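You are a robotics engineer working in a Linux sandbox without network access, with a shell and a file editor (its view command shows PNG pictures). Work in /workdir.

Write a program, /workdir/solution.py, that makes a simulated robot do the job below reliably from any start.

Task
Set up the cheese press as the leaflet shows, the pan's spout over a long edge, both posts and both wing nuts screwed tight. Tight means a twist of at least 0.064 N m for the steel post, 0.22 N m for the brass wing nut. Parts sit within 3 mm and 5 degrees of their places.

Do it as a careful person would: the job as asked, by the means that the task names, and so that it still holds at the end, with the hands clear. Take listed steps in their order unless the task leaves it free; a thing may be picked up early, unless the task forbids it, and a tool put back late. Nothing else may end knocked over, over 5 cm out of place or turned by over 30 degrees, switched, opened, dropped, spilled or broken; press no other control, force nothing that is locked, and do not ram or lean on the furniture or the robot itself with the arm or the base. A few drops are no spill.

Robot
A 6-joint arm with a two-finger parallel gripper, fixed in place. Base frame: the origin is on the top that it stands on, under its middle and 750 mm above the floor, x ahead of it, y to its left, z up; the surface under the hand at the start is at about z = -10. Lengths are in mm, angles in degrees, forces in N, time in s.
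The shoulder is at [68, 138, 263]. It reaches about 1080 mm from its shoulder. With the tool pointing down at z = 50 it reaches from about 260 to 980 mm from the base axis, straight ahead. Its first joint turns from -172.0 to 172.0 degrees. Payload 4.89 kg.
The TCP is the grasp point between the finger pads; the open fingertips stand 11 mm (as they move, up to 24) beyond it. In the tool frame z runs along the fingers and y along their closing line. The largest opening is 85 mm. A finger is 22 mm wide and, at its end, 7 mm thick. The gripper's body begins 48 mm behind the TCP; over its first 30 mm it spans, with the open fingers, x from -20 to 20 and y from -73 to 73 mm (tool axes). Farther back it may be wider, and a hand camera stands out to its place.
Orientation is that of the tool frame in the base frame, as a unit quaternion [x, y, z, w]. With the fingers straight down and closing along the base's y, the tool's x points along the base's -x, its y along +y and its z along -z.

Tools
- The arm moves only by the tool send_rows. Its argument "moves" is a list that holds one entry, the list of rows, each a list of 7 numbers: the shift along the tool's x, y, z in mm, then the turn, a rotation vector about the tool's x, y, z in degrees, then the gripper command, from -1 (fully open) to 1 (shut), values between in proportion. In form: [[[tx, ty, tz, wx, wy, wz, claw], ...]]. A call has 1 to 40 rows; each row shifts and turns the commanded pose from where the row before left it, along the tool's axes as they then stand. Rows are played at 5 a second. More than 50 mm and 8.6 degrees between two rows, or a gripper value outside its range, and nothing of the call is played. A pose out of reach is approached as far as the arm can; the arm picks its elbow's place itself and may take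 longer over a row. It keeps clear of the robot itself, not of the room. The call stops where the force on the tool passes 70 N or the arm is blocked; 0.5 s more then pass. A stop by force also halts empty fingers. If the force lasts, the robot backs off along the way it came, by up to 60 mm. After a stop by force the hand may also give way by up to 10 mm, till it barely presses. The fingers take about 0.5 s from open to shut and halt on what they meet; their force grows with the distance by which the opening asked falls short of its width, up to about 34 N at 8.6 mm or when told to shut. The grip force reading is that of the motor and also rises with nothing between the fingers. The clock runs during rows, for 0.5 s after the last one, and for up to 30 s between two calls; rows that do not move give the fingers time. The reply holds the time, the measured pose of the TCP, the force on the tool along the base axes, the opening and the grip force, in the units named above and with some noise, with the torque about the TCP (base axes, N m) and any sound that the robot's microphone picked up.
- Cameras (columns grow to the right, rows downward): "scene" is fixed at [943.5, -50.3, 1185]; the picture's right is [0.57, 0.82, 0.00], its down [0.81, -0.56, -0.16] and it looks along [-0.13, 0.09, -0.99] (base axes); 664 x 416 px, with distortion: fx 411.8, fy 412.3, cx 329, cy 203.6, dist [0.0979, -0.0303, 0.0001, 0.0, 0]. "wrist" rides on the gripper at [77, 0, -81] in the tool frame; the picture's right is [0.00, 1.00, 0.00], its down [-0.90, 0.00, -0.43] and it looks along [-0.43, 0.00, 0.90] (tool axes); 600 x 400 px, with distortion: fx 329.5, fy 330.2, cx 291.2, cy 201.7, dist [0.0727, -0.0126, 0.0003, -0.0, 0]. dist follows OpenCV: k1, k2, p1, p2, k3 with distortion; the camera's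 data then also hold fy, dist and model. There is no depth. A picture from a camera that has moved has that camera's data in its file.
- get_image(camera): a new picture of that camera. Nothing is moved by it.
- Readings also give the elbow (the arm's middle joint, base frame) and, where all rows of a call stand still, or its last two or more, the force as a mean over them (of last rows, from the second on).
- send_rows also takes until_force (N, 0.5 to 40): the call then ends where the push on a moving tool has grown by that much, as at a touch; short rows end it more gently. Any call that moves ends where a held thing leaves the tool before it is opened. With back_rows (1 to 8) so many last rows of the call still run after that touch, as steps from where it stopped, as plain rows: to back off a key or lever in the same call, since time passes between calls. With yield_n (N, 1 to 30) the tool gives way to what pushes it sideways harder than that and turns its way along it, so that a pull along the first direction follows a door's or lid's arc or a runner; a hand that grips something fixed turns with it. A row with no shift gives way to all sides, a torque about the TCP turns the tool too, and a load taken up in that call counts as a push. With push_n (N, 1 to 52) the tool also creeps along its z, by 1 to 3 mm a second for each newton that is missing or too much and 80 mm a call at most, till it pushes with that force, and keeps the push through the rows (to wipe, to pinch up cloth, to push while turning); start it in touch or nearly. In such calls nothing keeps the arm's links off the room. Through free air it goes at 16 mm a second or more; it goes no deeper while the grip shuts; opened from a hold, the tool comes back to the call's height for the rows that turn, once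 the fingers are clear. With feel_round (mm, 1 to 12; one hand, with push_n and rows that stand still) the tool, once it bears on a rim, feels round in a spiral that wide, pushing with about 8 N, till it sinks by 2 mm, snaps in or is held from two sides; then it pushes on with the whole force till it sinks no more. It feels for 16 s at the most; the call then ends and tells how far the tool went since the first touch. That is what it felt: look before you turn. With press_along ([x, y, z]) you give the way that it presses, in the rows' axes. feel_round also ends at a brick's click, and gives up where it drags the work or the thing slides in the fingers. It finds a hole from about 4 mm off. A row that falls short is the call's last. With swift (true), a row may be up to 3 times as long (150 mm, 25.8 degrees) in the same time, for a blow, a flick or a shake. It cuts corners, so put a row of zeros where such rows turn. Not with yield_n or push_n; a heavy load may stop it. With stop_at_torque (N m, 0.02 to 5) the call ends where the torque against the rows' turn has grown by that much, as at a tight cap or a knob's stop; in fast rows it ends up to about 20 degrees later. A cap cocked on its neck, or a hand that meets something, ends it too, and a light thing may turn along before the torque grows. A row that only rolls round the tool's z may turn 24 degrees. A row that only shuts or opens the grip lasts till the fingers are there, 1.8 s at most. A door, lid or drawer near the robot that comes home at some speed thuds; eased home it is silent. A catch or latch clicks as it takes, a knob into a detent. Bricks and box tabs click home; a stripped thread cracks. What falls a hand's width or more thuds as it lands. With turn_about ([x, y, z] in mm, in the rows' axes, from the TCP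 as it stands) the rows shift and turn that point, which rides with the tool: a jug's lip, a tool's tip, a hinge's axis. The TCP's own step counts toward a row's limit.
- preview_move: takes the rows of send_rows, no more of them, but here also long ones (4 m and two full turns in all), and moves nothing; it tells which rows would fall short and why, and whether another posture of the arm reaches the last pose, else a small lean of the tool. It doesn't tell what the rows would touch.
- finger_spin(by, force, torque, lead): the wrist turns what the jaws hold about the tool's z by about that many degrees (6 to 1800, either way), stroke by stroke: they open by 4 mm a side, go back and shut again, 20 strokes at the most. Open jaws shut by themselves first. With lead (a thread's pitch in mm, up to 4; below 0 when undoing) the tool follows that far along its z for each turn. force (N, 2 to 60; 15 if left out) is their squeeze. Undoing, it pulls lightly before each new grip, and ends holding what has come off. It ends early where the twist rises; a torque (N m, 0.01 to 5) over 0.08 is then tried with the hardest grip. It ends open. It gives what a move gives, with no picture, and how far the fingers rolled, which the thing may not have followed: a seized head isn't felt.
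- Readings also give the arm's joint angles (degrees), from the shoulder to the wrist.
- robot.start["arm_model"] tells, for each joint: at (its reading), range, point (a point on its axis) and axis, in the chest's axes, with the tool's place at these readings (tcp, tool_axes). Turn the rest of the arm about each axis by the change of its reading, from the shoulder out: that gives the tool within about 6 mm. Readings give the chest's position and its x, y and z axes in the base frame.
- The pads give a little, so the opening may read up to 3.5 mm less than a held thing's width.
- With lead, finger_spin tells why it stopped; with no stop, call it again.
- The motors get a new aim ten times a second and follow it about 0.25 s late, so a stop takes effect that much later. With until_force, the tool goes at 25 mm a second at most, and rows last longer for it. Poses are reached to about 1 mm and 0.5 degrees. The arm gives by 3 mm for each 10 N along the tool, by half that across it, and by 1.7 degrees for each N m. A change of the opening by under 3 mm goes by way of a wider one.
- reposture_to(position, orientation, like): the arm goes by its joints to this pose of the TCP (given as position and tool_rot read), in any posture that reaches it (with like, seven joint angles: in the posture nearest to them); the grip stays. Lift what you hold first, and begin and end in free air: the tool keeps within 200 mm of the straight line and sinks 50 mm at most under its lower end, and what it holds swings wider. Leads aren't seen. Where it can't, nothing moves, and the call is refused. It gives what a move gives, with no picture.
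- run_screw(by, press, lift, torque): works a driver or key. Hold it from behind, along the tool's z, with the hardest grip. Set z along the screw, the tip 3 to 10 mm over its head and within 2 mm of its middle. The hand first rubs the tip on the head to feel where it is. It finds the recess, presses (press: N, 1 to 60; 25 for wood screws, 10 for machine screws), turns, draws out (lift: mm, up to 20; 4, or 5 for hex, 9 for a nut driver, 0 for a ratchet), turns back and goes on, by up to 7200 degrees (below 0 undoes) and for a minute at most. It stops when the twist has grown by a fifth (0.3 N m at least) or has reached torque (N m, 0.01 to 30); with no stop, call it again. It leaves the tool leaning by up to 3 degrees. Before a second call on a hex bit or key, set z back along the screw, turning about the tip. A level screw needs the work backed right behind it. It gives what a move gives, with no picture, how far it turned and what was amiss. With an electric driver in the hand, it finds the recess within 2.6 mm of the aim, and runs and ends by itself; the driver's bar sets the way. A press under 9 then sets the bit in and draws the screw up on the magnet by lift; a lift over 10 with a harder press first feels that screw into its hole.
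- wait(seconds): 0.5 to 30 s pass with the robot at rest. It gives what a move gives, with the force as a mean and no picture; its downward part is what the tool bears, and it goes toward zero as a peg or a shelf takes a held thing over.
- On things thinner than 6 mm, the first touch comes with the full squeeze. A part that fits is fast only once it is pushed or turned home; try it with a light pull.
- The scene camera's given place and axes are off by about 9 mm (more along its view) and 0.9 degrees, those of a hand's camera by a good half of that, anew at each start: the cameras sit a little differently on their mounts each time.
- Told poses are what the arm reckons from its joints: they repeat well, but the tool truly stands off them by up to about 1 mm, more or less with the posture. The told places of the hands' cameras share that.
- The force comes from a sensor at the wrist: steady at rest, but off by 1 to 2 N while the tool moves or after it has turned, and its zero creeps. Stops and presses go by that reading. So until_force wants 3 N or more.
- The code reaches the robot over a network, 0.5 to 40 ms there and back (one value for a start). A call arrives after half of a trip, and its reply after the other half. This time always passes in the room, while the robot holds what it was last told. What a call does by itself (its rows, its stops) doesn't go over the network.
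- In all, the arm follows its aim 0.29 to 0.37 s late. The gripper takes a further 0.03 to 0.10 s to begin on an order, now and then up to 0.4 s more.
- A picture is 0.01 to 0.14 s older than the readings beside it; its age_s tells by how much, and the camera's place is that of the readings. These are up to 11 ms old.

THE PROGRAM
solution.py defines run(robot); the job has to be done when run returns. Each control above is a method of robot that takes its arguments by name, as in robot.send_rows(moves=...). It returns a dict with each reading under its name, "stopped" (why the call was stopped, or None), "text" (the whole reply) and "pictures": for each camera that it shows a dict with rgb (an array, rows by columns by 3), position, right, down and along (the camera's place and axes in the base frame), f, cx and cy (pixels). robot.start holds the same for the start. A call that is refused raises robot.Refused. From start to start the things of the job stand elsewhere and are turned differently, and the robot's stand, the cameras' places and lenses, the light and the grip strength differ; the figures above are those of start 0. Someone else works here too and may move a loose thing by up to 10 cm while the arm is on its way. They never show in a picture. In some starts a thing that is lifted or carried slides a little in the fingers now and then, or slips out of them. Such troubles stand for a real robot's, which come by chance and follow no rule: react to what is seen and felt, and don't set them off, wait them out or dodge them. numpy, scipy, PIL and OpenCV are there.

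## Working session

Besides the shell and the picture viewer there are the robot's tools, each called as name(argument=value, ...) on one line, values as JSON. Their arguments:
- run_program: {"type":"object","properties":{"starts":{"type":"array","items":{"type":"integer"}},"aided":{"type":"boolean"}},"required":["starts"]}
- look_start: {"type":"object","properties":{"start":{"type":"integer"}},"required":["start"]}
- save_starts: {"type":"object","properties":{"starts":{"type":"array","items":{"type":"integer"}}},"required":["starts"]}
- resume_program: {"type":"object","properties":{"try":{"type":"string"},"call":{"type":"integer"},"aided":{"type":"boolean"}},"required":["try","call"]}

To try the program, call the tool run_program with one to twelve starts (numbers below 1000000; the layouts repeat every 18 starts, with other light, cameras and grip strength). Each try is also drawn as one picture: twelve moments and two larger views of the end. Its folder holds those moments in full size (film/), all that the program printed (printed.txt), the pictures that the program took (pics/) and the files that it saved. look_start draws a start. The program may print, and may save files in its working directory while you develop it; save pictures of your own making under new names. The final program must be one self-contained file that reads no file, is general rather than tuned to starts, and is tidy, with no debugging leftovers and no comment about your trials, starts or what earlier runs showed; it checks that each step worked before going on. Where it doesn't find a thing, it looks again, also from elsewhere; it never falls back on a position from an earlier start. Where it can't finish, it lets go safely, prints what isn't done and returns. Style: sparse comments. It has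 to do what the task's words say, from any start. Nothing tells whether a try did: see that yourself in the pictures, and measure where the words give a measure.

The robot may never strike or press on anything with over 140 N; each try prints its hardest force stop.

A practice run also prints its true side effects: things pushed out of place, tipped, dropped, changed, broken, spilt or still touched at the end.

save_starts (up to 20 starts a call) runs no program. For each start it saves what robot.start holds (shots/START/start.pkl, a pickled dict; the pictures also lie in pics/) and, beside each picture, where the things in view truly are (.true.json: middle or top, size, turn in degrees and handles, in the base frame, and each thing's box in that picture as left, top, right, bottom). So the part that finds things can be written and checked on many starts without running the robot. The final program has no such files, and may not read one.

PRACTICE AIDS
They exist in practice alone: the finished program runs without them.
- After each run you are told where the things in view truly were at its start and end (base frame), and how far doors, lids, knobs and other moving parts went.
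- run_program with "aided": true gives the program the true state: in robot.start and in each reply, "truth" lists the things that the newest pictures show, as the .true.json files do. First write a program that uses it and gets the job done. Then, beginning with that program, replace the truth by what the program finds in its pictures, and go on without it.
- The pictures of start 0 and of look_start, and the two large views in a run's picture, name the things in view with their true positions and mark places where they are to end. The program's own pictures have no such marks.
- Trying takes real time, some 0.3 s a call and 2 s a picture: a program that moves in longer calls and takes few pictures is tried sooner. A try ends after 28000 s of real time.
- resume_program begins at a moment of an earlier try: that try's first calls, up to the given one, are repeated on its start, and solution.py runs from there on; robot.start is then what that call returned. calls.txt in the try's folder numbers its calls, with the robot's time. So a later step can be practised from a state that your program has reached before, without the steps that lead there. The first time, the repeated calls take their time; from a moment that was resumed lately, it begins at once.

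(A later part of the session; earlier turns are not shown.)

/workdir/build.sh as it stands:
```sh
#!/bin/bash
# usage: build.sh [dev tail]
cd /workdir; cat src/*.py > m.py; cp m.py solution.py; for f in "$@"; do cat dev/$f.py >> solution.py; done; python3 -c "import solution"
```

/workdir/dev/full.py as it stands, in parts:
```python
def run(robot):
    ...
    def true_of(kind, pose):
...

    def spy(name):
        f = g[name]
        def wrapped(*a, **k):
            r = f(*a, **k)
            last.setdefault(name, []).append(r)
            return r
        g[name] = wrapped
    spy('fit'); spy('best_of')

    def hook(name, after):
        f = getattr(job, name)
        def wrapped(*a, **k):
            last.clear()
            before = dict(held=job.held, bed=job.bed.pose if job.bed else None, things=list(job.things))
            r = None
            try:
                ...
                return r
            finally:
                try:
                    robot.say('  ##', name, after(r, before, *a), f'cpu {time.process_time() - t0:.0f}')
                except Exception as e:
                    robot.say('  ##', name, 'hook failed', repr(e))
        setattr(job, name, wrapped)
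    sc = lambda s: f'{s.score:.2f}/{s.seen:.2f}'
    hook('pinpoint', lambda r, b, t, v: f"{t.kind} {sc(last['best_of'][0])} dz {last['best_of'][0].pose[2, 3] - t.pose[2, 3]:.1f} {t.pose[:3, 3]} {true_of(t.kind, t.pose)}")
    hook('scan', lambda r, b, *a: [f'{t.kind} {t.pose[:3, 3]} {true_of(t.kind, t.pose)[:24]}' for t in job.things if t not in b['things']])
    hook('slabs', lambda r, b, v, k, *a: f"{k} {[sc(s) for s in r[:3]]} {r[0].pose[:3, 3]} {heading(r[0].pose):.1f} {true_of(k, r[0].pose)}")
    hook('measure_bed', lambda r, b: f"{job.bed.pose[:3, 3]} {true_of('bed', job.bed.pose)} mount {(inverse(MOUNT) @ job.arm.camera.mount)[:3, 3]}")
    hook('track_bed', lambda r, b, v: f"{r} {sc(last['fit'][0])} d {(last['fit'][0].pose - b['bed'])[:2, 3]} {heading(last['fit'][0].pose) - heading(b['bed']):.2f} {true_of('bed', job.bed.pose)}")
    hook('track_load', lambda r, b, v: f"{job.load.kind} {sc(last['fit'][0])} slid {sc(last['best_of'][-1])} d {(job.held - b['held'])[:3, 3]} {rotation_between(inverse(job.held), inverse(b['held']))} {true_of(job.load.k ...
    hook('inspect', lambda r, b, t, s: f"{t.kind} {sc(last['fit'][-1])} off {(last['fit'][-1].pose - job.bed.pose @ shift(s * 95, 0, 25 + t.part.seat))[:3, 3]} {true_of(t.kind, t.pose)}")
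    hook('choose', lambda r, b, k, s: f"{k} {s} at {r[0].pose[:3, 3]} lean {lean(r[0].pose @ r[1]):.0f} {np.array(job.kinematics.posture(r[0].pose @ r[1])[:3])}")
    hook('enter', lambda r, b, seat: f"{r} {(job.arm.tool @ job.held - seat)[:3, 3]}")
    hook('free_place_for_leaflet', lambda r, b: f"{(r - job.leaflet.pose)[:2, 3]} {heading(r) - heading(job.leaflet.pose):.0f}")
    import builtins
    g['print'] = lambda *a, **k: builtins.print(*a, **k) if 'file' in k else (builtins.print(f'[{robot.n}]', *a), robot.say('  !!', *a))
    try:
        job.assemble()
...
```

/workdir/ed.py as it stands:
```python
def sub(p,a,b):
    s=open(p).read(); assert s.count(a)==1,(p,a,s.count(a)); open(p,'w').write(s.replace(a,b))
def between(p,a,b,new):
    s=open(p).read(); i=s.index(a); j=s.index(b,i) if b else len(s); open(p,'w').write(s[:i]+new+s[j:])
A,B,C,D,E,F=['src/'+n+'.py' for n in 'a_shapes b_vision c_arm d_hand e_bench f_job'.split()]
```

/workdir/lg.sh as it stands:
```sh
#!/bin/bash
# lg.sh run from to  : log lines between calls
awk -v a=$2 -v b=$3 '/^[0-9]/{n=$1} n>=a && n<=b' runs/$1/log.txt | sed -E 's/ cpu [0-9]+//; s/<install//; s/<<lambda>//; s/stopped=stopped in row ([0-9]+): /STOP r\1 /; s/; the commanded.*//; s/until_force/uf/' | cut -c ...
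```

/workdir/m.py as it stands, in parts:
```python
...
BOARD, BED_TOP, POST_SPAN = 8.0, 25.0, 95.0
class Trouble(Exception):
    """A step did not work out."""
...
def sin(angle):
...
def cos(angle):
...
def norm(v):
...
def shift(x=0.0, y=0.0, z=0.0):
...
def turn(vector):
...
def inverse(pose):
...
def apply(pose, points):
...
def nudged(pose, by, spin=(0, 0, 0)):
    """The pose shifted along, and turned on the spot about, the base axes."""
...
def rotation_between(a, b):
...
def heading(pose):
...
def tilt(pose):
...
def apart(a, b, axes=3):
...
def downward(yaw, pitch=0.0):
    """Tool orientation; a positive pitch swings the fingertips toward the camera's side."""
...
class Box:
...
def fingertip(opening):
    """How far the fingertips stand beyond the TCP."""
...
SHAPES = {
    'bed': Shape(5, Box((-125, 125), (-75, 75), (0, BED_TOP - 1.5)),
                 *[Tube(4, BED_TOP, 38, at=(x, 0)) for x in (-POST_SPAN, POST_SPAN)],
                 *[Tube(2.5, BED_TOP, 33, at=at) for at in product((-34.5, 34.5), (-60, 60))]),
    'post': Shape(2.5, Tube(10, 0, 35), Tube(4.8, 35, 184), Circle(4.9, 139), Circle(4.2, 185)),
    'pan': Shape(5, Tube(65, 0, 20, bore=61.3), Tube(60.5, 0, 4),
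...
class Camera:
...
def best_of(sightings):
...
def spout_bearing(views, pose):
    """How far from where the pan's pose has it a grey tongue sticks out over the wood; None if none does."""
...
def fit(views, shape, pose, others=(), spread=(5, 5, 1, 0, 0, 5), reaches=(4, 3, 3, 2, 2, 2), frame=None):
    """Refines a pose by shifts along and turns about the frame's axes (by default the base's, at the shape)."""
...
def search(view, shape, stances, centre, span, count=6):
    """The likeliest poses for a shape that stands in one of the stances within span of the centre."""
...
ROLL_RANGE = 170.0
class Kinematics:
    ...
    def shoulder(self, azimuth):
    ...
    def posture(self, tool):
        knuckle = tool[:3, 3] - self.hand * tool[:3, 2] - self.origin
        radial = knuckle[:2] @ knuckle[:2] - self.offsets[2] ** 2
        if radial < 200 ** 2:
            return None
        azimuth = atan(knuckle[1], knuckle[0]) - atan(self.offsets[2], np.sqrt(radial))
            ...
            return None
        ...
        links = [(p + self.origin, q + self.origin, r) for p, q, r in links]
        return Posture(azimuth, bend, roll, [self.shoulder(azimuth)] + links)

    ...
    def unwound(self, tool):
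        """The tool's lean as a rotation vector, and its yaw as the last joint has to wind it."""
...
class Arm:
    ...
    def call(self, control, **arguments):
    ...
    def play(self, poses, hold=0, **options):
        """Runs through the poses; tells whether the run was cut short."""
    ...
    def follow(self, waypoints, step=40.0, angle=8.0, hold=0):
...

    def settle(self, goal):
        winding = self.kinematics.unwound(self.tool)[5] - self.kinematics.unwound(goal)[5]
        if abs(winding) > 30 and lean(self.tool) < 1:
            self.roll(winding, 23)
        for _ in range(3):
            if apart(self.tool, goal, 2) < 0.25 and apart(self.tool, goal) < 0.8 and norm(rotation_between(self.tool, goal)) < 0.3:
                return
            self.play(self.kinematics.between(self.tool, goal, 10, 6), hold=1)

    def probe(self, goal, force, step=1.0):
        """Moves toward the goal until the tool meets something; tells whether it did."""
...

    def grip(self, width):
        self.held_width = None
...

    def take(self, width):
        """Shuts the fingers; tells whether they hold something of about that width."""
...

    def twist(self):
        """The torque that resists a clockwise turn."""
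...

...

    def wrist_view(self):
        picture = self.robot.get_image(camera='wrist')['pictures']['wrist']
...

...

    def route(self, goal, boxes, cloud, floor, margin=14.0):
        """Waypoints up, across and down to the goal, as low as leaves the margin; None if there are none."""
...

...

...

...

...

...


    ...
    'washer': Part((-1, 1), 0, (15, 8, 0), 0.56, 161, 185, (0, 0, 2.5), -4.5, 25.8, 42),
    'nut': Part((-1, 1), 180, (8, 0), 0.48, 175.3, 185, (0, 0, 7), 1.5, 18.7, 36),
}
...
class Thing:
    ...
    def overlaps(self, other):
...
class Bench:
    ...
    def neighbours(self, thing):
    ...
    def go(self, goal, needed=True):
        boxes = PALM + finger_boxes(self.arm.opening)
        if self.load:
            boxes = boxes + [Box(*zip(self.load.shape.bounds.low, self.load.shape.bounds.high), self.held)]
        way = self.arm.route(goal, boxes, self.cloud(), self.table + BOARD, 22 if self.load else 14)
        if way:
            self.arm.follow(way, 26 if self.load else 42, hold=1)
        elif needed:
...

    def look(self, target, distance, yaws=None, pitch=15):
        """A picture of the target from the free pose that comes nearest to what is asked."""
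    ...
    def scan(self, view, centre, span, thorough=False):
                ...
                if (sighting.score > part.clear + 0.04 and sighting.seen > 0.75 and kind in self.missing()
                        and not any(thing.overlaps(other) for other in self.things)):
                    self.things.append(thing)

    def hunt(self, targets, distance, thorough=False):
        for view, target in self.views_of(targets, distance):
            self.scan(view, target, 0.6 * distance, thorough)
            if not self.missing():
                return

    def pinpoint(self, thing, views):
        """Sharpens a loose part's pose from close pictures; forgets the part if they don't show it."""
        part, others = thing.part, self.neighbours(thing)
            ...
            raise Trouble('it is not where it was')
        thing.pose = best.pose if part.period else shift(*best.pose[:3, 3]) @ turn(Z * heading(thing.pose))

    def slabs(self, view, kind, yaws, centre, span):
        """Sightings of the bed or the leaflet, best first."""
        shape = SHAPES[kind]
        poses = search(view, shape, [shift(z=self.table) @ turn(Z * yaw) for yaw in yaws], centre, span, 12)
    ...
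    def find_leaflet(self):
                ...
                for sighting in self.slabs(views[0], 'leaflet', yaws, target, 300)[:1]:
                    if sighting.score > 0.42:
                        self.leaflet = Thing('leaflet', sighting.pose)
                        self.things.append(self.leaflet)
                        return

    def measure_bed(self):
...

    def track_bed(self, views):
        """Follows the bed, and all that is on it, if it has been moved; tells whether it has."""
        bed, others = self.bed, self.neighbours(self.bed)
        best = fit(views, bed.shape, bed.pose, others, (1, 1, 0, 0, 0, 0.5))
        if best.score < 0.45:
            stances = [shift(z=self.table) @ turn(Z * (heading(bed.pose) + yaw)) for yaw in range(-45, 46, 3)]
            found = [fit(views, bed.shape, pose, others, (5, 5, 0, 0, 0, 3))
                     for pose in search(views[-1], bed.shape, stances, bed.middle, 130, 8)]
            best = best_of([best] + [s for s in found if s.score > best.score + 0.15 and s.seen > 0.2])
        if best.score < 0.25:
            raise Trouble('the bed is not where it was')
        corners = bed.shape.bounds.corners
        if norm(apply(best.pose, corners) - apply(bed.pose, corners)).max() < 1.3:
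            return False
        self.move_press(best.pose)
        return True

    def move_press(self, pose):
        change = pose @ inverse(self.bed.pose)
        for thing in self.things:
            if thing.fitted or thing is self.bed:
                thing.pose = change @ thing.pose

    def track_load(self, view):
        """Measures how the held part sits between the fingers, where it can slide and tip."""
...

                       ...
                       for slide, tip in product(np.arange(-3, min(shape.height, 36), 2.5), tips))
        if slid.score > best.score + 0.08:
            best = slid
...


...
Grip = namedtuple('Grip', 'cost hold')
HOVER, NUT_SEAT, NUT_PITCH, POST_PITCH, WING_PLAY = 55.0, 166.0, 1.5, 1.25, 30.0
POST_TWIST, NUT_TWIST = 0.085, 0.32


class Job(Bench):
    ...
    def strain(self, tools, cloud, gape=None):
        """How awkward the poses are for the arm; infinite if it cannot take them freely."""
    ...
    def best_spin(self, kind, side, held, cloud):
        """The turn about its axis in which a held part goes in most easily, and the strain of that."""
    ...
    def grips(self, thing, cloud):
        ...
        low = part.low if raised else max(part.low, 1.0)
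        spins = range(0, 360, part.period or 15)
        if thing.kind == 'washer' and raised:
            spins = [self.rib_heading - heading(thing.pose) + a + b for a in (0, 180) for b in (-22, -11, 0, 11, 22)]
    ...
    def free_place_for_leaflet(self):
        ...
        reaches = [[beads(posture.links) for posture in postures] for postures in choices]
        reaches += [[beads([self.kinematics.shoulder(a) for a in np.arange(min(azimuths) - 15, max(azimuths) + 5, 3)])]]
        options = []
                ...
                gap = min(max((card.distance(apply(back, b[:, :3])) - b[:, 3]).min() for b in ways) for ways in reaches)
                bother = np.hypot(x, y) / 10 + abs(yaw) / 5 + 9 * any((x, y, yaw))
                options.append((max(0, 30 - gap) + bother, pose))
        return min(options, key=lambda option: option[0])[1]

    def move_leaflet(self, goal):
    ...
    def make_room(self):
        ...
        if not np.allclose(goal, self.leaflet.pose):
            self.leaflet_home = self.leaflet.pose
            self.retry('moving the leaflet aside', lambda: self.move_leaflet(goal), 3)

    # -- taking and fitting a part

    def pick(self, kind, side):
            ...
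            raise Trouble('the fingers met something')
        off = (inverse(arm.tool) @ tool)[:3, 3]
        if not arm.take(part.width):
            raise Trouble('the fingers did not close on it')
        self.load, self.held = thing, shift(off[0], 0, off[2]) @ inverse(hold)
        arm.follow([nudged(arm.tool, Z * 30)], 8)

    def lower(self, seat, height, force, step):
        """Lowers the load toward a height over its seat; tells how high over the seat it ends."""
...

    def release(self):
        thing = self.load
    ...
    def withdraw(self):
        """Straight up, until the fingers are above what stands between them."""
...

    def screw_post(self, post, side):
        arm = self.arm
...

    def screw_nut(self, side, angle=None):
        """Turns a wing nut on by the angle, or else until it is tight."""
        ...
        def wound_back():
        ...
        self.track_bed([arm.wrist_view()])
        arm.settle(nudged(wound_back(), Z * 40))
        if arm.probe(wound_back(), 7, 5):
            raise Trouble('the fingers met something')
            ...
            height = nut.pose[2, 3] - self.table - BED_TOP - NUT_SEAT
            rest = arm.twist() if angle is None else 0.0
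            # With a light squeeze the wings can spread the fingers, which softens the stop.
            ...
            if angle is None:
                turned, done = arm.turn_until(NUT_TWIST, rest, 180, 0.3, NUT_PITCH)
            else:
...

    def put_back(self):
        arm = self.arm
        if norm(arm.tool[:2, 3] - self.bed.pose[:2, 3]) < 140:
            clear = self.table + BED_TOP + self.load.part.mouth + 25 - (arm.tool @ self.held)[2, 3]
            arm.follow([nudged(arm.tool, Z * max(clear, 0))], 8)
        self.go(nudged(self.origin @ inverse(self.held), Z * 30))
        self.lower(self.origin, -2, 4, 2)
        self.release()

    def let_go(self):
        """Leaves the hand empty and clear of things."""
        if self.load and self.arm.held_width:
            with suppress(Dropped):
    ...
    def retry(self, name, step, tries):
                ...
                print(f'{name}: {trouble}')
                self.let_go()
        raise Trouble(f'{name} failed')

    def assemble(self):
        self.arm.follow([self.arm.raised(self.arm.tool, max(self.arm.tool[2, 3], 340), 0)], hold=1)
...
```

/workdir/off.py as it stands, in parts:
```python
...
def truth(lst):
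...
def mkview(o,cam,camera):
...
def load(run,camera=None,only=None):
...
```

```bash
cd /workdir; ./lg.sh 014_start7 33 83 130 | grep -vE 'PIC|follow<place|probe<place' | awk '/settle/{l=$0;next} {if(l)print l; l=""; print}' | sed -E 's/press_along.*//' | awk 'NR<12||NR>33'; grep -E 'measure_bed|inspect post' runs/014*/log.txt | cut -c14-170; grep -E ' twist<holds' runs/014_start27/log.txt | cut -c1-150;  python3 - <<'E'
from off import *
ims=[]
for n in (34,42,50):
    o=pickle.load(open(f'runs/014_start7/p{n:04d}.pkl','rb')); st=o['state']; v=mkview(o,'wrist',Camera(st['mount']))
    print([(t['centre'],t['yaw'],t['tilt']) for t in o['truth'] if 'post' in t['name'] or 'bed' in t['name']], [ (P[:3,3],heading(P),apply(P,[-95,0,0])) for k,P,f in st['things'] if k=='bed'],(v.carrier@st['held'])[:3,3])
print([apply(P,[-95,0,0]) for k,P in truth(o['truth']) if k=='bed'])
E
```

```text
33 147.3 follow<go<place [563.2 15.4 236.9] F [-1.6 3.0 -2.9] tz -0.03 o 9.6 j6 15.3 
  ## track_load post 0.63/0.79 slid 0.62/0.83 d [-0.5 -0.1 -0. ] [ 0.  -0.2  0. ] ERR [ 0.3 -0.9  0.7] yaw -45.0 tilt 0
  ## track_bed False 0.67/0.95 d [0.4 0.2] -0.02 ERR [-1.3  0.1 -0.4] yaw -0.1 tilt 0
38 152.9 settle<place [562.9 14.8 215.6] F [-0.3 0.1 -1.8] tz 0.02 o 9.6 j6 15.2 
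39 154.5 probe<lower<enter uf=3 [563.0 14.8 213.9] F [-0.1 0.6 -0.9] tz -0.02 o 9.6 j6 15.6 STOP r5 the force on the tool changed 
40 171.8 feel_round<enter<place push_n=8 feel_round=3.5 
  ## enter False [ 2.  -1.8  8.1]
  ## track_load post 0.56/0.79 slid 0.60/0.83 d [ 0.2 -0.1  0. ] [0.  0.1 0. ] ERR [-0.   0.1 -0.2] yaw -44.7 tilt 1
  ## track_bed False 0.70/0.91 d [0.6 0.2] -0.03 ERR [-1.3  0.1 -0.4] yaw -0.1 tilt 0
46 178.5 settle<place [563.0 15.4 216.0] F [-0.5 -0.1 -2.0] tz 0.02 o 9.6 j6 15.3 
47 180.3 probe<lower<enter uf=3 [563.3 14.2 213.1] F [0.4 -0.1 -1.6] tz 0.0 o 9.6 j6 15.3 STOP r6 the force on the tool changed by
76 280.4 settle<place [564.6 14.2 215.8] F [-0.6 0.4 -1.7] tz 0.01 o 9.2 j6 15.0 
77 283.2 probe<lower<enter uf=3 [564.6 14.1 206.4] F [0.3 -0.3 -1.7] tz 0.03 o 9.2 j6 15.3 
78 284.7 probe<lower<enter uf=4 [564.0 14.4 203.6] F [-0.1 -0.2 -2.0] tz -0.02 o 9.2 j6 14.8 
  ## enter True [-0.6  1.3 -1.2]
79 285.8 grip<release [563.9 14.5 203.6] F [-0.11 -0.37 -0.18] tz -0.02 o 19.6 j6 14.9 
80 286.8 follow<screw_post [564.2 14.6 204.6] F [-0.3 -0.4 0.1] tz -0.01 o 19.6 j6 15.1 
t1/log.txt:7 PIC wrist look<find_leaflet<measure_bed
t1/log.txt:9 PIC wrist look<measure_bed<assemble
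t1/log.txt:11 PIC wrist look<measure_bed<assemble
t1/log.txt:13 PIC wrist look<measure_bed<assemble
t1/log.txt:  ## measure_bed [622.5  94.9  -0.3] ERR [ 0.5  0.9 -0.3] yaw 0.0 tilt 0 mount [-2.4  0.7 -0. ] cpu 15
t1/log.txt:  ## inspect post 0.48/1.00 off [-0.6 -0.4 -4.7] ERR [ 0.7 -0.1 -0.3] yaw -47.0 tilt 0 cpu 128
t1/log.txt:  ## inspect post 0.55/1.00 off [-0.2  0.4 -5. ] ERR [-0.   0.  -0.3] yaw -45.2 tilt 0 cpu 131
t12/log.txt:7 PIC wrist look<find_leaflet<measure_bed
t12/log.txt:9 PIC wrist look<measure_bed<assemble
t12/log.txt:11 PIC wrist look<measure_bed<assemble
t12/log.txt:13 PIC wrist look<measure_bed<assemble
t12/log.txt:  ## measure_bed [610.2 105.7  -0.3] ERR [-0.8 -0.3 -0.3] yaw 0.3 tilt 0 mount [ 3.8 -2.8  5.6] cpu 15
t12/log.txt:  ## inspect post 0.46/1.00 off [-0.3 -0.3 -4.7] ERR [-0.3 -0.5 -0.3] yaw -48.9 tilt 0 cpu 53
t12/log.txt:  ## inspect post 0.45/1.00 off [ 0.2 -0.  -5.1] ERR [ 0.2 -0.2 -0.3] yaw -43.2 tilt 0 cpu 56
t2/log.txt:7 PIC wrist look<find_leaflet<measure_bed
t2/log.txt:10 PIC wrist look<measure_bed<assemble
t2/log.txt:12 PIC wrist look<measure_bed<assemble
t2/log.txt:14 PIC wrist look<measure_bed<assemble
t2/log.txt:  ## measure_bed [734.2 -49.9 -10.2] ERR [-0.8  0.1 -0.2] yaw -0.0 tilt 0 mount [-2.   2.7  2.8] cpu 14
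t21/log.txt:7 PIC wrist look<find_leaflet<measure_bed
t21/log.txt:10 PIC wrist look<measure_bed<assemble
t21/log.txt:12 PIC wrist look<measure_bed<assemble
t21/log.txt:14 PIC wrist look<measure_bed<assemble
t21/log.txt:  ## measure_bed [733.2 -37.3  -9.9] ERR [0.2 1.7 0.1] yaw -0.4 tilt 0 mount [-0.7 -0.4 -8.7] cpu 14
t21/log.txt:  ## inspect post 0.47/1.00 off [-0.  -0.3 -3.5] ERR [0.3 0.5 0.1] yaw 89.8 tilt 0 cpu 55
t21/log.txt:  ## inspect post 0.52/1.00 off [ 0.1  0.2 -5.3] ERR [0.2 0.8 0.1] yaw 88.6 tilt 0 cpu 58
t27/log.txt:7 PIC wrist look<find_leaflet<measure_bed
t27/log.txt:9 PIC wrist look<measure_bed<assemble
t27/log.txt:11 PIC wrist look<measure_bed<assemble
t27/log.txt:13 PIC wrist look<measure_bed<assemble
t27/log.txt:  ## measure_bed [632.8  79.2   0.4] ERR [0.8 1.2 0.4] yaw 0.0 tilt 0 mount [-0.5 -1.1 -8.5] cpu 15
t27/log.txt:  ## inspect post 0.43/1.00 off [-0.6  0.4 -4.9] ERR [0.4 1.1 0.4] yaw -47.1 tilt 0 cpu 73
t27/log.txt:  ## inspect post 0.45/1.00 off [-0.5  0.3 -4.7] ERR [0.  1.1 0.4] yaw -45.0 tilt 0 cpu 75
t7/log.txt:7 PIC wrist look<find_leaflet<measure_bed
t7/log.txt:9 PIC wrist look<measure_bed<assemble
t7/log.txt:11 PIC wrist look<measure_bed<assemble
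t7/log.txt:13 PIC wrist look<measure_bed<assemble
t7/log.txt:  ## measure_bed [629.7  83.1  -0.4] ERR [-1.3  0.1 -0.4] yaw -0.1 tilt 0 mount [ 1.9  0.9 -3.4] cpu 14
t7/log.txt:  ## inspect post 0.43/1.00 off [ 0.4  0.  -4.1] ERR [-0.9 -0.1 -0.4] yaw -58.0 tilt 0 cpu 78
59 293.1 twist<holds_twist<screw_post seconds=0.5 [566.9 11.1 199.9] F [0.51 1.71 -1.9] tz -0.06 o 20.0 j6 69.6 
60 294.1 twist<holds_twist<screw_post seconds=0.5 [566.9 11.1 199.9] F [0.62 1.78 -1.88] tz -0.05 o 20.0 j6 69.6 
121 571.5 twist<holds_twist<screw_post seconds=0.5 [697.6 148.5 196.9] F [0.03 -1.06 0.33] tz 0.04 o 20.0 j6 26.6 
122 572.5 twist<holds_twist<screw_post seconds=0.5 [697.6 148.5 196.9] F [0.12 -1.08 0.43] tz 0.05 o 20.0 j6 26.6 
176 672.8 twist<holds_twist<screw_post seconds=0.5 [697.4 148.7 196.2] F [0.53 0.57 -0.81] tz -0.03 o 20.0 j6 49.7 
177 673.8 twist<holds_twist<screw_post seconds=0.5 [697.4 148.7 196.2] F [0.57 0.65 -0.84] tz -0.01 o 20.0 j6 49.7 
[([631.0, 83.0, 19.0], 46.0, 0), ([564.0, 16.0, 154.0], 1.0, 0), ([897.0, 433.0, 101.0], 45.0, 0)] [(array([629.74,  83.14,  -0.4 ]), np.float64(45.94758833185659), array([563.68,  14.86,  -0.4 ]))] [563.92  15.45  61.7 ]
[([631.0, 83.0, 19.0], 46.0, 0), ([563.0, 16.0, 140.0], 1.0, 1), ([897.0, 433.0, 101.0], 45.0, 0)] [(array([629.74,  83.14,  -0.4 ]), np.float64(45.94758833185659), array([563.68,  14.86,  -0.4 ]))] [563.18  16.07  46.81]
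[([631.0, 83.0, 19.0], 46.0, 0), ([563.0, 16.0, 140.0], 1.0, 2), ([897.0, 433.0, 101.0], 45.0, 0)] [(array([629.74,  83.14,  -0.4 ]), np.float64(45.94758833185659), array([563.68,  14.86,  -0.4 ]))] [563.    15.94  46.1 ]
[array([565.01,  14.66,   0.  ])]
```

```bash
cd /workdir; python3 - <<'E'
from ed import *
# --- arm
sub(C,"[self.shoulder(azimuth)] + links)","[(*self.shoulder(azimuth)[:2], 48)] + links)")
between(D,'    def settle','    def grip(','''    def settle(self, goal):
        for _ in range(2):
            if apart(self.tool, goal, 2) > 0.35 or apart(self.tool, goal) > 1 or norm(rotation_between(self.tool, goal)) > 0.5:
                self.probe(goal, 8, 4)

    def probe(self, goal, force, step=1.0):
        """Moves toward the goal until the tool meets something; tells whether it did."""
        return self.play(self.kinematics.between(self.tool, goal, step, 3), until_force=force)

''')
between(D,'    def twist','    def wrist_view','''    def twist(self, axis=None):
        """The torque that resists a clockwise turn about an upright axis, by default that through the TCP."""
        reply = self.call('wait', seconds=0.5)
        lever = np.zeros(3) if axis is None else self.tool[:3, 3] - axis
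        return reply['torque'][2] + np.cross(lever, reply['contact_force'])[2]

    def idle_twist(self, axis=None):
        """The same with nothing held. The sensor is off after a long turn, so a short one comes first."""
        self.roll(0.5, 1)
        return (self.twist(axis) + self.twist(axis)) / 2

    def roll(self, angle, step, lead=0.0, **options):
        """Turns about the tool's axis, within the last joint's range; tells how far."""
        before = self.reply['joint angles'][-1]
        angle = np.clip(before + angle, 2 - ROLL_RANGE, ROLL_RANGE - 2) - before
        parts = np.linspace(0, angle, int(abs(angle) / step) + 2)[1:]
        self.play([self.tool @ shift(z=lead * part / 360) @ turn(Z * part) for part in parts], **options)
        return self.reply['joint angles'][-1] - before

    def turn_until(self, torque, idle, limit, lead):
        """Screws what is held until it resists with the torque; tells how far it turned and whether it does."""
        turned, twist = 0.0, 0.0
        for count in range(40):
            if twist >= torque or turned > limit - 3 or self.reply['joint angles'][-1] > ROLL_RANGE - 5:
                break
            if count % 5 == 0 and twist < 0.5 * torque:
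                turned += self.roll(limit - turned, 3, lead, stop_at_torque=0.7 * torque)
            else:
                turned += self.roll(0.3 + 2.5 * (torque - twist), 3, lead)
            twist = self.twist() - idle
        return turned, twist >= torque

    def holds_twist(self, torque, axis):
        """Grips the upright rod between the fingers and tells whether it withstands the torque."""
        around = shift(*axis) @ turn(Z * -2.5) @ shift(*-axis)
        gape, idle, held = self.width, self.idle_twist(axis), False
        self.grip(0)
        for _ in range(14):
            self.play([around @ self.tool])
            held = self.twist(axis) - idle >= torque
            if held or norm(np.array(self.reply['contact_force'])) > 11:
                break
        self.grip(gape)
        return held

''')
sub(D,"def route(self, goal, boxes, cloud, floor, margin=14.0):","def route(self, goal, boxes, cloud, floor, margin=14.0):")
# --- bench
between(E,'        if self.load:\n            boxes','        if way:','''        if self.load:
            bounds = self.load.shape.bounds
            boxes = boxes + [Box(*zip(bounds.low - [3, 3, 14], bounds.high + 3), self.held)]
        way = self.arm.route(goal, boxes, self.cloud(), self.table + BOARD)
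''')
sub(E,'''                        and not any(thing.overlaps(other) for other in self.things)):
                    self.things.append(thing)
''','''                        and not any(thing.overlaps(other) for other in self.things)
                        and (kind != 'pan' or self.aim_spout(thing, [view]))):
                    self.things.append(thing)

    def aim_spout(self, pan, views):
        bearing = spout_bearing(views, pan.pose)
        if bearing is not None and abs(bearing) > 10:
            pan.pose = best_of(fit(views, pan.shape, pan.pose @ turn(Z * (bearing + extra)), spread=(2, 2, 0, 0, 0, 3))
                               for extra in (-6, -3, 0, 3, 6)).pose
        return bearing is not None
''')
sub(E,'''@ turn(Z * heading(thing.pose))

    def slabs''','''@ turn(Z * heading(thing.pose))
        if thing.kind == 'pan' and self.aim_spout(thing, views) and not np.allclose(thing.pose, best.pose):
            raise Trouble('its spout points another way')

    def slabs''')
between(E,'    def track_bed','    def move_press','''    def track_bed(self, views):
        """Follows the bed, and all that is on it, if it has been moved; tells whether it has."""
        bed, others = self.bed, self.neighbours(self.bed)
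        best = fit(views, bed.shape, bed.pose, others, (1, 1, 0, 0, 0, 0.5))
        if best.seen < 0.12:
            for thing in self.things:
                if thing.fitted and fit(views, thing.shape, thing.pose, self.neighbours(thing), [1] * 6).score > 0.35:
                    return False
            raise Trouble('the press is not in view')
        if best.score < 0.45:
            stances = [shift(z=self.table) @ turn(Z * (heading(bed.pose) + yaw)) for yaw in range(-45, 46, 3)]
            found = [fit(views, bed.shape, pose, others, (5, 5, 0, 0, 0, 3))
                     for pose in search(views[-1], bed.shape, stances, bed.middle, 130, 8)]
            best = best_of([best] + [s for s in found if s.score > best.score + 0.15 and s.seen > 0.2])
        if best.score < 0.25:
            raise Trouble('the bed is not where it was')
        corners = bed.shape.bounds.corners
        if norm(apply(best.pose, corners) - apply(bed.pose, corners)).max() < 1.3:
            return False
        self.move_press(best.pose)
        return True

''')
sub(E,"def track_load(self, view):","def track_load(self, view, trust):")
sub(E,"best.score + 0.08:","best.score + trust:")
sub(E,'''                    if sighting.score > 0.42:
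                        self.leaflet = Thing('leaflet', sighting.pose)
''','''                    if sighting.score > 0.42:
                        ray = apply(sighting.pose, SHAPES['leaflet'].middle) - views[0].eye
                        pose = nudged(sighting.pose, ray * (self.table - sighting.pose[2, 3]) / ray[2])
                        self.leaflet = Thing('leaflet', pose)
''')
# --- job
sub(F,"POST_TWIST, NUT_TWIST = 0.085, 0.32\n","""POST_TWIST, NUT_TWIST, POST_THREAD = 0.085, 0.32, 1470.0
PECKS = [(0.0, 0.0)] + [(r * cos(a), r * sin(a)) for r, step in ((1.4, 60), (2.7, 30)) for a in range(0, 360, step)]
""")
sub(F,"""        spins = range(0, 360, part.period or 15)
""","""        spins = (0, -14, 14, -63, 63, -117, 117) if thing.kind == 'pan' else range(0, 360, part.period or 15)
""")
sub(F,"""                options.append((max(0, 30 - gap) + bother, pose))
""","""                options.append((max(0, 30 - gap) + bother, pose))
""")
sub(F,"bother = np.hypot(x, y) / 10 + abs(yaw) / 5 + 9 * any((x, y, yaw))","bother = np.hypot(x, y) / 10 + abs(yaw) / 5 + 15 * any((x, y, yaw))")
sub(F,"np.arange(min(azimuths) - 15, max(azimuths) + 5, 3)","np.arange(min(azimuths) - 10, max(azimuths) + 5, 3)")
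sub(F,"""            self.leaflet_home = self.leaflet.pose
            self.retry('moving the leaflet aside', lambda: self.move_leaflet(goal), 3)
""","""            home = self.leaflet.pose
            with suppress(Trouble):
                self.retry('moving the leaflet aside', lambda: self.move_leaflet(goal), 2)
                self.leaflet_home = home
""")
sub(F,"""        off = (inverse(arm.tool) @ tool)[:3, 3]
""","""        off = shift(*(inverse(arm.tool) @ tool)[:3, 3] * [1, 0, 1]) @ turn(Y * rotation_between(arm.tool, tool))
""")
sub(F,"shift(off[0], 0, off[2]) @ inverse(hold)","off @ inverse(hold)")
between(F,'    def lower','    def release','''    def height_over(self, seat):
        return (self.arm.tool @ self.held - seat)[2, 3]

    def lower(self, seat, height, force, step):
        """Shifts the load toward a height over its seat; tells whether it met something."""
        tool = self.arm.tool
        return self.arm.probe(nudged(tool, (seat - tool @ self.held)[:3, 3] + Z * height), force, step)

    def enter(self, seat):
        """From over its mouth, brings the load down to the seat; tells whether it got there."""
        part = self.load.part
        depth = part.mouth - part.seat
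        # A push on one end would tip the bars, so springs and washers are let go just short of them.
        end = max(1.0, 1.5 - part.low) if self.load.kind in ('spring', 'washer') else -7.0
        for gap in (7, 4.5, 2):
            if self.height_over(seat) > depth + gap + 1 and self.lower(seat, depth + gap, 4, 2):
                return False
        met = self.lower(seat, max(end, depth - 6), 3, 1)
        for force in (4, 6, 9):
            left = self.height_over(seat)
            if left > depth - 3 or left < (2 if met else end + 1):
                break
            if left > 16 and not self.lower(seat, max(end, 0) + 5, force, 4):
                left = 5
            met = self.lower(seat, end, force, 1)
        return self.height_over(seat) < min(max(end, 0) + 4, depth - 3)

    def place(self, side):
        arm, kind, part = self.arm, self.load.kind, self.load.part
        depth = part.mouth - part.seat
        spin = turn(Z * self.best_spin(kind, side, self.held, self.cloud())[1])

        def over(gap):
            return nudged(self.seat(kind, side) @ spin @ inverse(self.held), Z * (depth + gap))

        def sight(trust):
            view = arm.wrist_view()
            self.track_load(view, trust)
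            return self.track_bed([view])
        for _ in range(3):
            self.go(over(30))
            if not sight(0.06):
                break
        for count in (1, 7, 19, 19):
            arm.probe(over(10), 5, 5)
            heights = []
            for x, y in PECKS[:count]:
                seat = self.seat(kind, side) @ shift(x, y)
                if self.enter(seat):
                    return
                heights.append(self.height_over(seat))
                arm.follow([nudged(arm.tool, Z * (max(depth - heights[-1], 0) + 4))], 5)
            if min(heights) > depth + 2:
                self.held = inverse(arm.tool) @ nudged(arm.tool @ self.held, Z * (depth - min(heights)))
            arm.follow([over(18)], 6, hold=1)
            sight(0.01)
        raise Trouble('it would not go in')

''')
between(F,'    def screw_post','    def screw_nut','''    def wrench_foot(self, post):
        """Twists the post by its thick foot, on which a weak grip slips less."""
        arm, cloud = self.arm, self.cloud()
        tools = [shift(*post.pose[:3, 3] + Z * 21) @ downward(yaw, -38) @ shift(z=12 - fingertip(20)) for yaw in range(0, 360, 15)]
        tool = min(tools, key=lambda t: self.strain([t, nudged(t, 0 * Z, Z * -36), nudged(t, Z * 200)], cloud, 40))
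        arm.grip(40)
        self.withdraw()
        self.go(nudged(tool, Z * 200))
        if arm.probe(tool, 7, 5):
            raise Trouble('the fingers met something')
        arm.settle(tool)
        return arm.holds_twist(POST_TWIST, post.pose[:3, 3])

    def screw_post(self, post, side):
        arm, angle = self.arm, POST_THREAD
        for _ in range(3):
            post.pose = self.seat('post', side) @ shift(z=-post.part.seat)
            axis = apply(post.pose, Z * (post.part.low + 3 + fingertip(post.part.width)))
            tool = shift(*axis) @ downward(self.kinematics.unwound(arm.tool)[5])
            if apart(arm.tool, tool) > 50:
                self.withdraw()
                self.go(nudged(tool, Z * HOVER))
            arm.follow([tool], 5, 3)
            arm.settle(tool)
            while angle > 5:
                arm.roll(-angle - 50, 23)
                if not arm.take(post.part.width):
                    raise Trouble('the fingers did not close on it')
                angle -= arm.roll(angle, 20, POST_PITCH)
                arm.grip(22)
            arm.roll(min(0, 100 - arm.reply['joint angles'][-1]), 23)
            if arm.holds_twist(POST_TWIST, arm.tool[:3, 3]) or self.wrench_foot(post):
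                return
            angle = 600
        raise Trouble('it did not screw tight')

''')
sub(F,"rest = arm.twist() if angle is None else 0.0","idle = arm.idle_twist() if angle is None else 0.0")
sub(F,"arm.turn_until(NUT_TWIST, rest, 180, 0.3, NUT_PITCH)","arm.turn_until(NUT_TWIST, idle, 180, NUT_PITCH)")
sub(F,"""        arm.settle(nudged(wound_back(), Z * 40))
""","""        self.go(nudged(wound_back(), Z * 40))
""")
sub(E,"0.48, 175.3, 185","0.48, 174.5, 185")
sub(F,"55.0, 166.0,","55.0, 165.5,")
between(F,'    def put_back','    def let_go','''    def put_back(self):
        """Sets the load down where it came from; a post, which came off a peg, goes on the bed."""
        arm = self.arm
        spot = self.bed.pose @ shift(z=BED_TOP) if self.load.kind == 'post' else self.origin
        if norm(arm.tool[:2, 3] - self.bed.pose[:2, 3]) < 140:
            clear = self.table + BED_TOP + self.load.part.mouth + 30 - (arm.tool @ self.held)[2, 3]
            arm.follow([nudged(arm.tool, Z * max(clear, 0))], 8)
        self.go(nudged(shift(*spot[:3, 3]) @ turn(Z * heading(self.origin)) @ inverse(self.held), Z * 35))
        self.lower(spot, -10, 4, 2)
        self.release()

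''')
sub(F,"""                self.let_go()
        raise Trouble(f'{name} failed')""","""                self.let_go()
                if 'press' in str(trouble) or 'bed' in str(trouble):
                    self.track_bed([self.look(self.bed.middle, 450)])
        raise Trouble(f'{name} failed')""")
p='dev/full.py'
between(p,"    hook('pinpoint'","    hook('scan'","""    hook('pinpoint', lambda r, b, t, v: f"{t.kind} {sc(max(last['fit'], key=lambda s: s.score))} {t.pose[:3, 3]} {true_of(t.kind, t.pose)}")
    hook('lower', lambda r, b, seat, h, *a: f"{r} to {h} {(job.arm.tool @ job.held - seat)[:3, 3]} tilt {tilt(job.arm.tool @ job.held):.1f}")
""")
sub(p,"hook('track_load', lambda r, b, v: f\"{job.load.kind} {sc(last['fit'][0])}","hook('track_load', lambda r, b, v, tr: f\"{job.load.kind} {sc(last['judge'][1])}")
sub(p,"spy('fit');","spy('fit'); spy('judge');")
E
./build.sh log full; python3 - <<'E'
import pickle
o=pickle.load(open('/workdir/runs/014_start7/p0034.pkl','rb')); print(o['last'])
E
grep -m2 'twist<' runs/014_start7/log.txt; timeout 500 python3 t.py 2 9 & timeout 500 python3 t.py 3 6; wait
```

```text
{'stopped': None, 'text': "time_s: 147.3\nposition: [563.2, 15.4, 236.9]\ntool_rot: [0.25, 0.968, 0.001, 0.001]\ncontact_force: [-1.6, 3.0, -2.9]\ntorque: [-0.39, -0.26, -0.03]\nopening: 9.6\nfinger_force: 33.2\njoint angles: [-13.7, 6.9, 0.0, 114.8, 121.9, 89.9, 15.3]\nelbow: [111.1, -5.0, 685.2]\njoints allow a turn about the tool's z of: [160.0, -190.0]\nchest position: [0.2, -0.1, 263.1]\nchest axes: [[1.0, 0.0, 0.0], [0.0, 1.0, 0.0], [0.0, 0.0, 1.0]]", 'time_s': 147.3, 'position': [563.2, 15.4, 236.9], 'tool_rot': [0.25, 0.968, 0.001, 0.001], 'contact_force': [-1.6, 3.0, -2.9], 'torque': [-0.39, -0.26, -0.03], 'opening': 9.6, 'finger_force': 33.2, 'joint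 angles': [-13.7, 6.9, 0.0, 114.8, 121.9, 89.9, 15.3], 'elbow': [111.1, -5.0, 685.2], "joints allow a turn about the tool's z of": [160.0, -190.0], 'chest position': [0.2, -0.1, 263.1], 'chest axes': [[1.0, 0.0, 0.0], [0.0, 1.0, 0.0], [0.0, 0.0, 1.0]]}
86 397.2 grip<holds_twist<screw_post [565.6 14.5 199.7] F [0.09 0.43 -0.35] tz -0.02 o 19.6 j6 19.5 
87 398.2 twist<holds_twist<screw_post seconds=0.5 [565.6 14.5 199.7] F [0.22 0.43 -0.37] tz -0.01 o 19.6 j6 19.5 
3 leaflet [0. 0.] 0 12 spring[l0 b88 r89 g13 c1] 26
2 leaflet [0. 0.] 0 10 29
9 leaflet [0. 0.] -24 9 post[l21 b43 r4 g30 c0] pan[l7 b148 r1 g30 c4] spring[l0 b82 r140 g21 c1] washer[l21 b26 r-10 g18 c0] washer[l35 b30 r-23 g26 c1] nut[l7 b34 r-31 g30 c0] 23
6 leaflet [0. 0.] 0 12 spring[l0 b88 r89 g14 c1] 27
```

```bash
cd /workdir && cat build.sh && wc -l src/*.py dev/*.py
```

```text
#!/bin/bash
# usage: build.sh [dev tail]
cd /workdir; cat src/*.py > m.py; cp m.py solution.py; for f in "$@"; do cat dev/$f.py >> solution.py; done; python3 -c "import solution"
  286 src/a_shapes.py
  268 src/b_vision.py
   86 src/c_arm.py
  166 src/d_hand.py
  257 src/e_bench.py
  428 src/f_job.py
   70 dev/full.py
   30 dev/gather.py
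   48 dev/log.py
 1639 total
```

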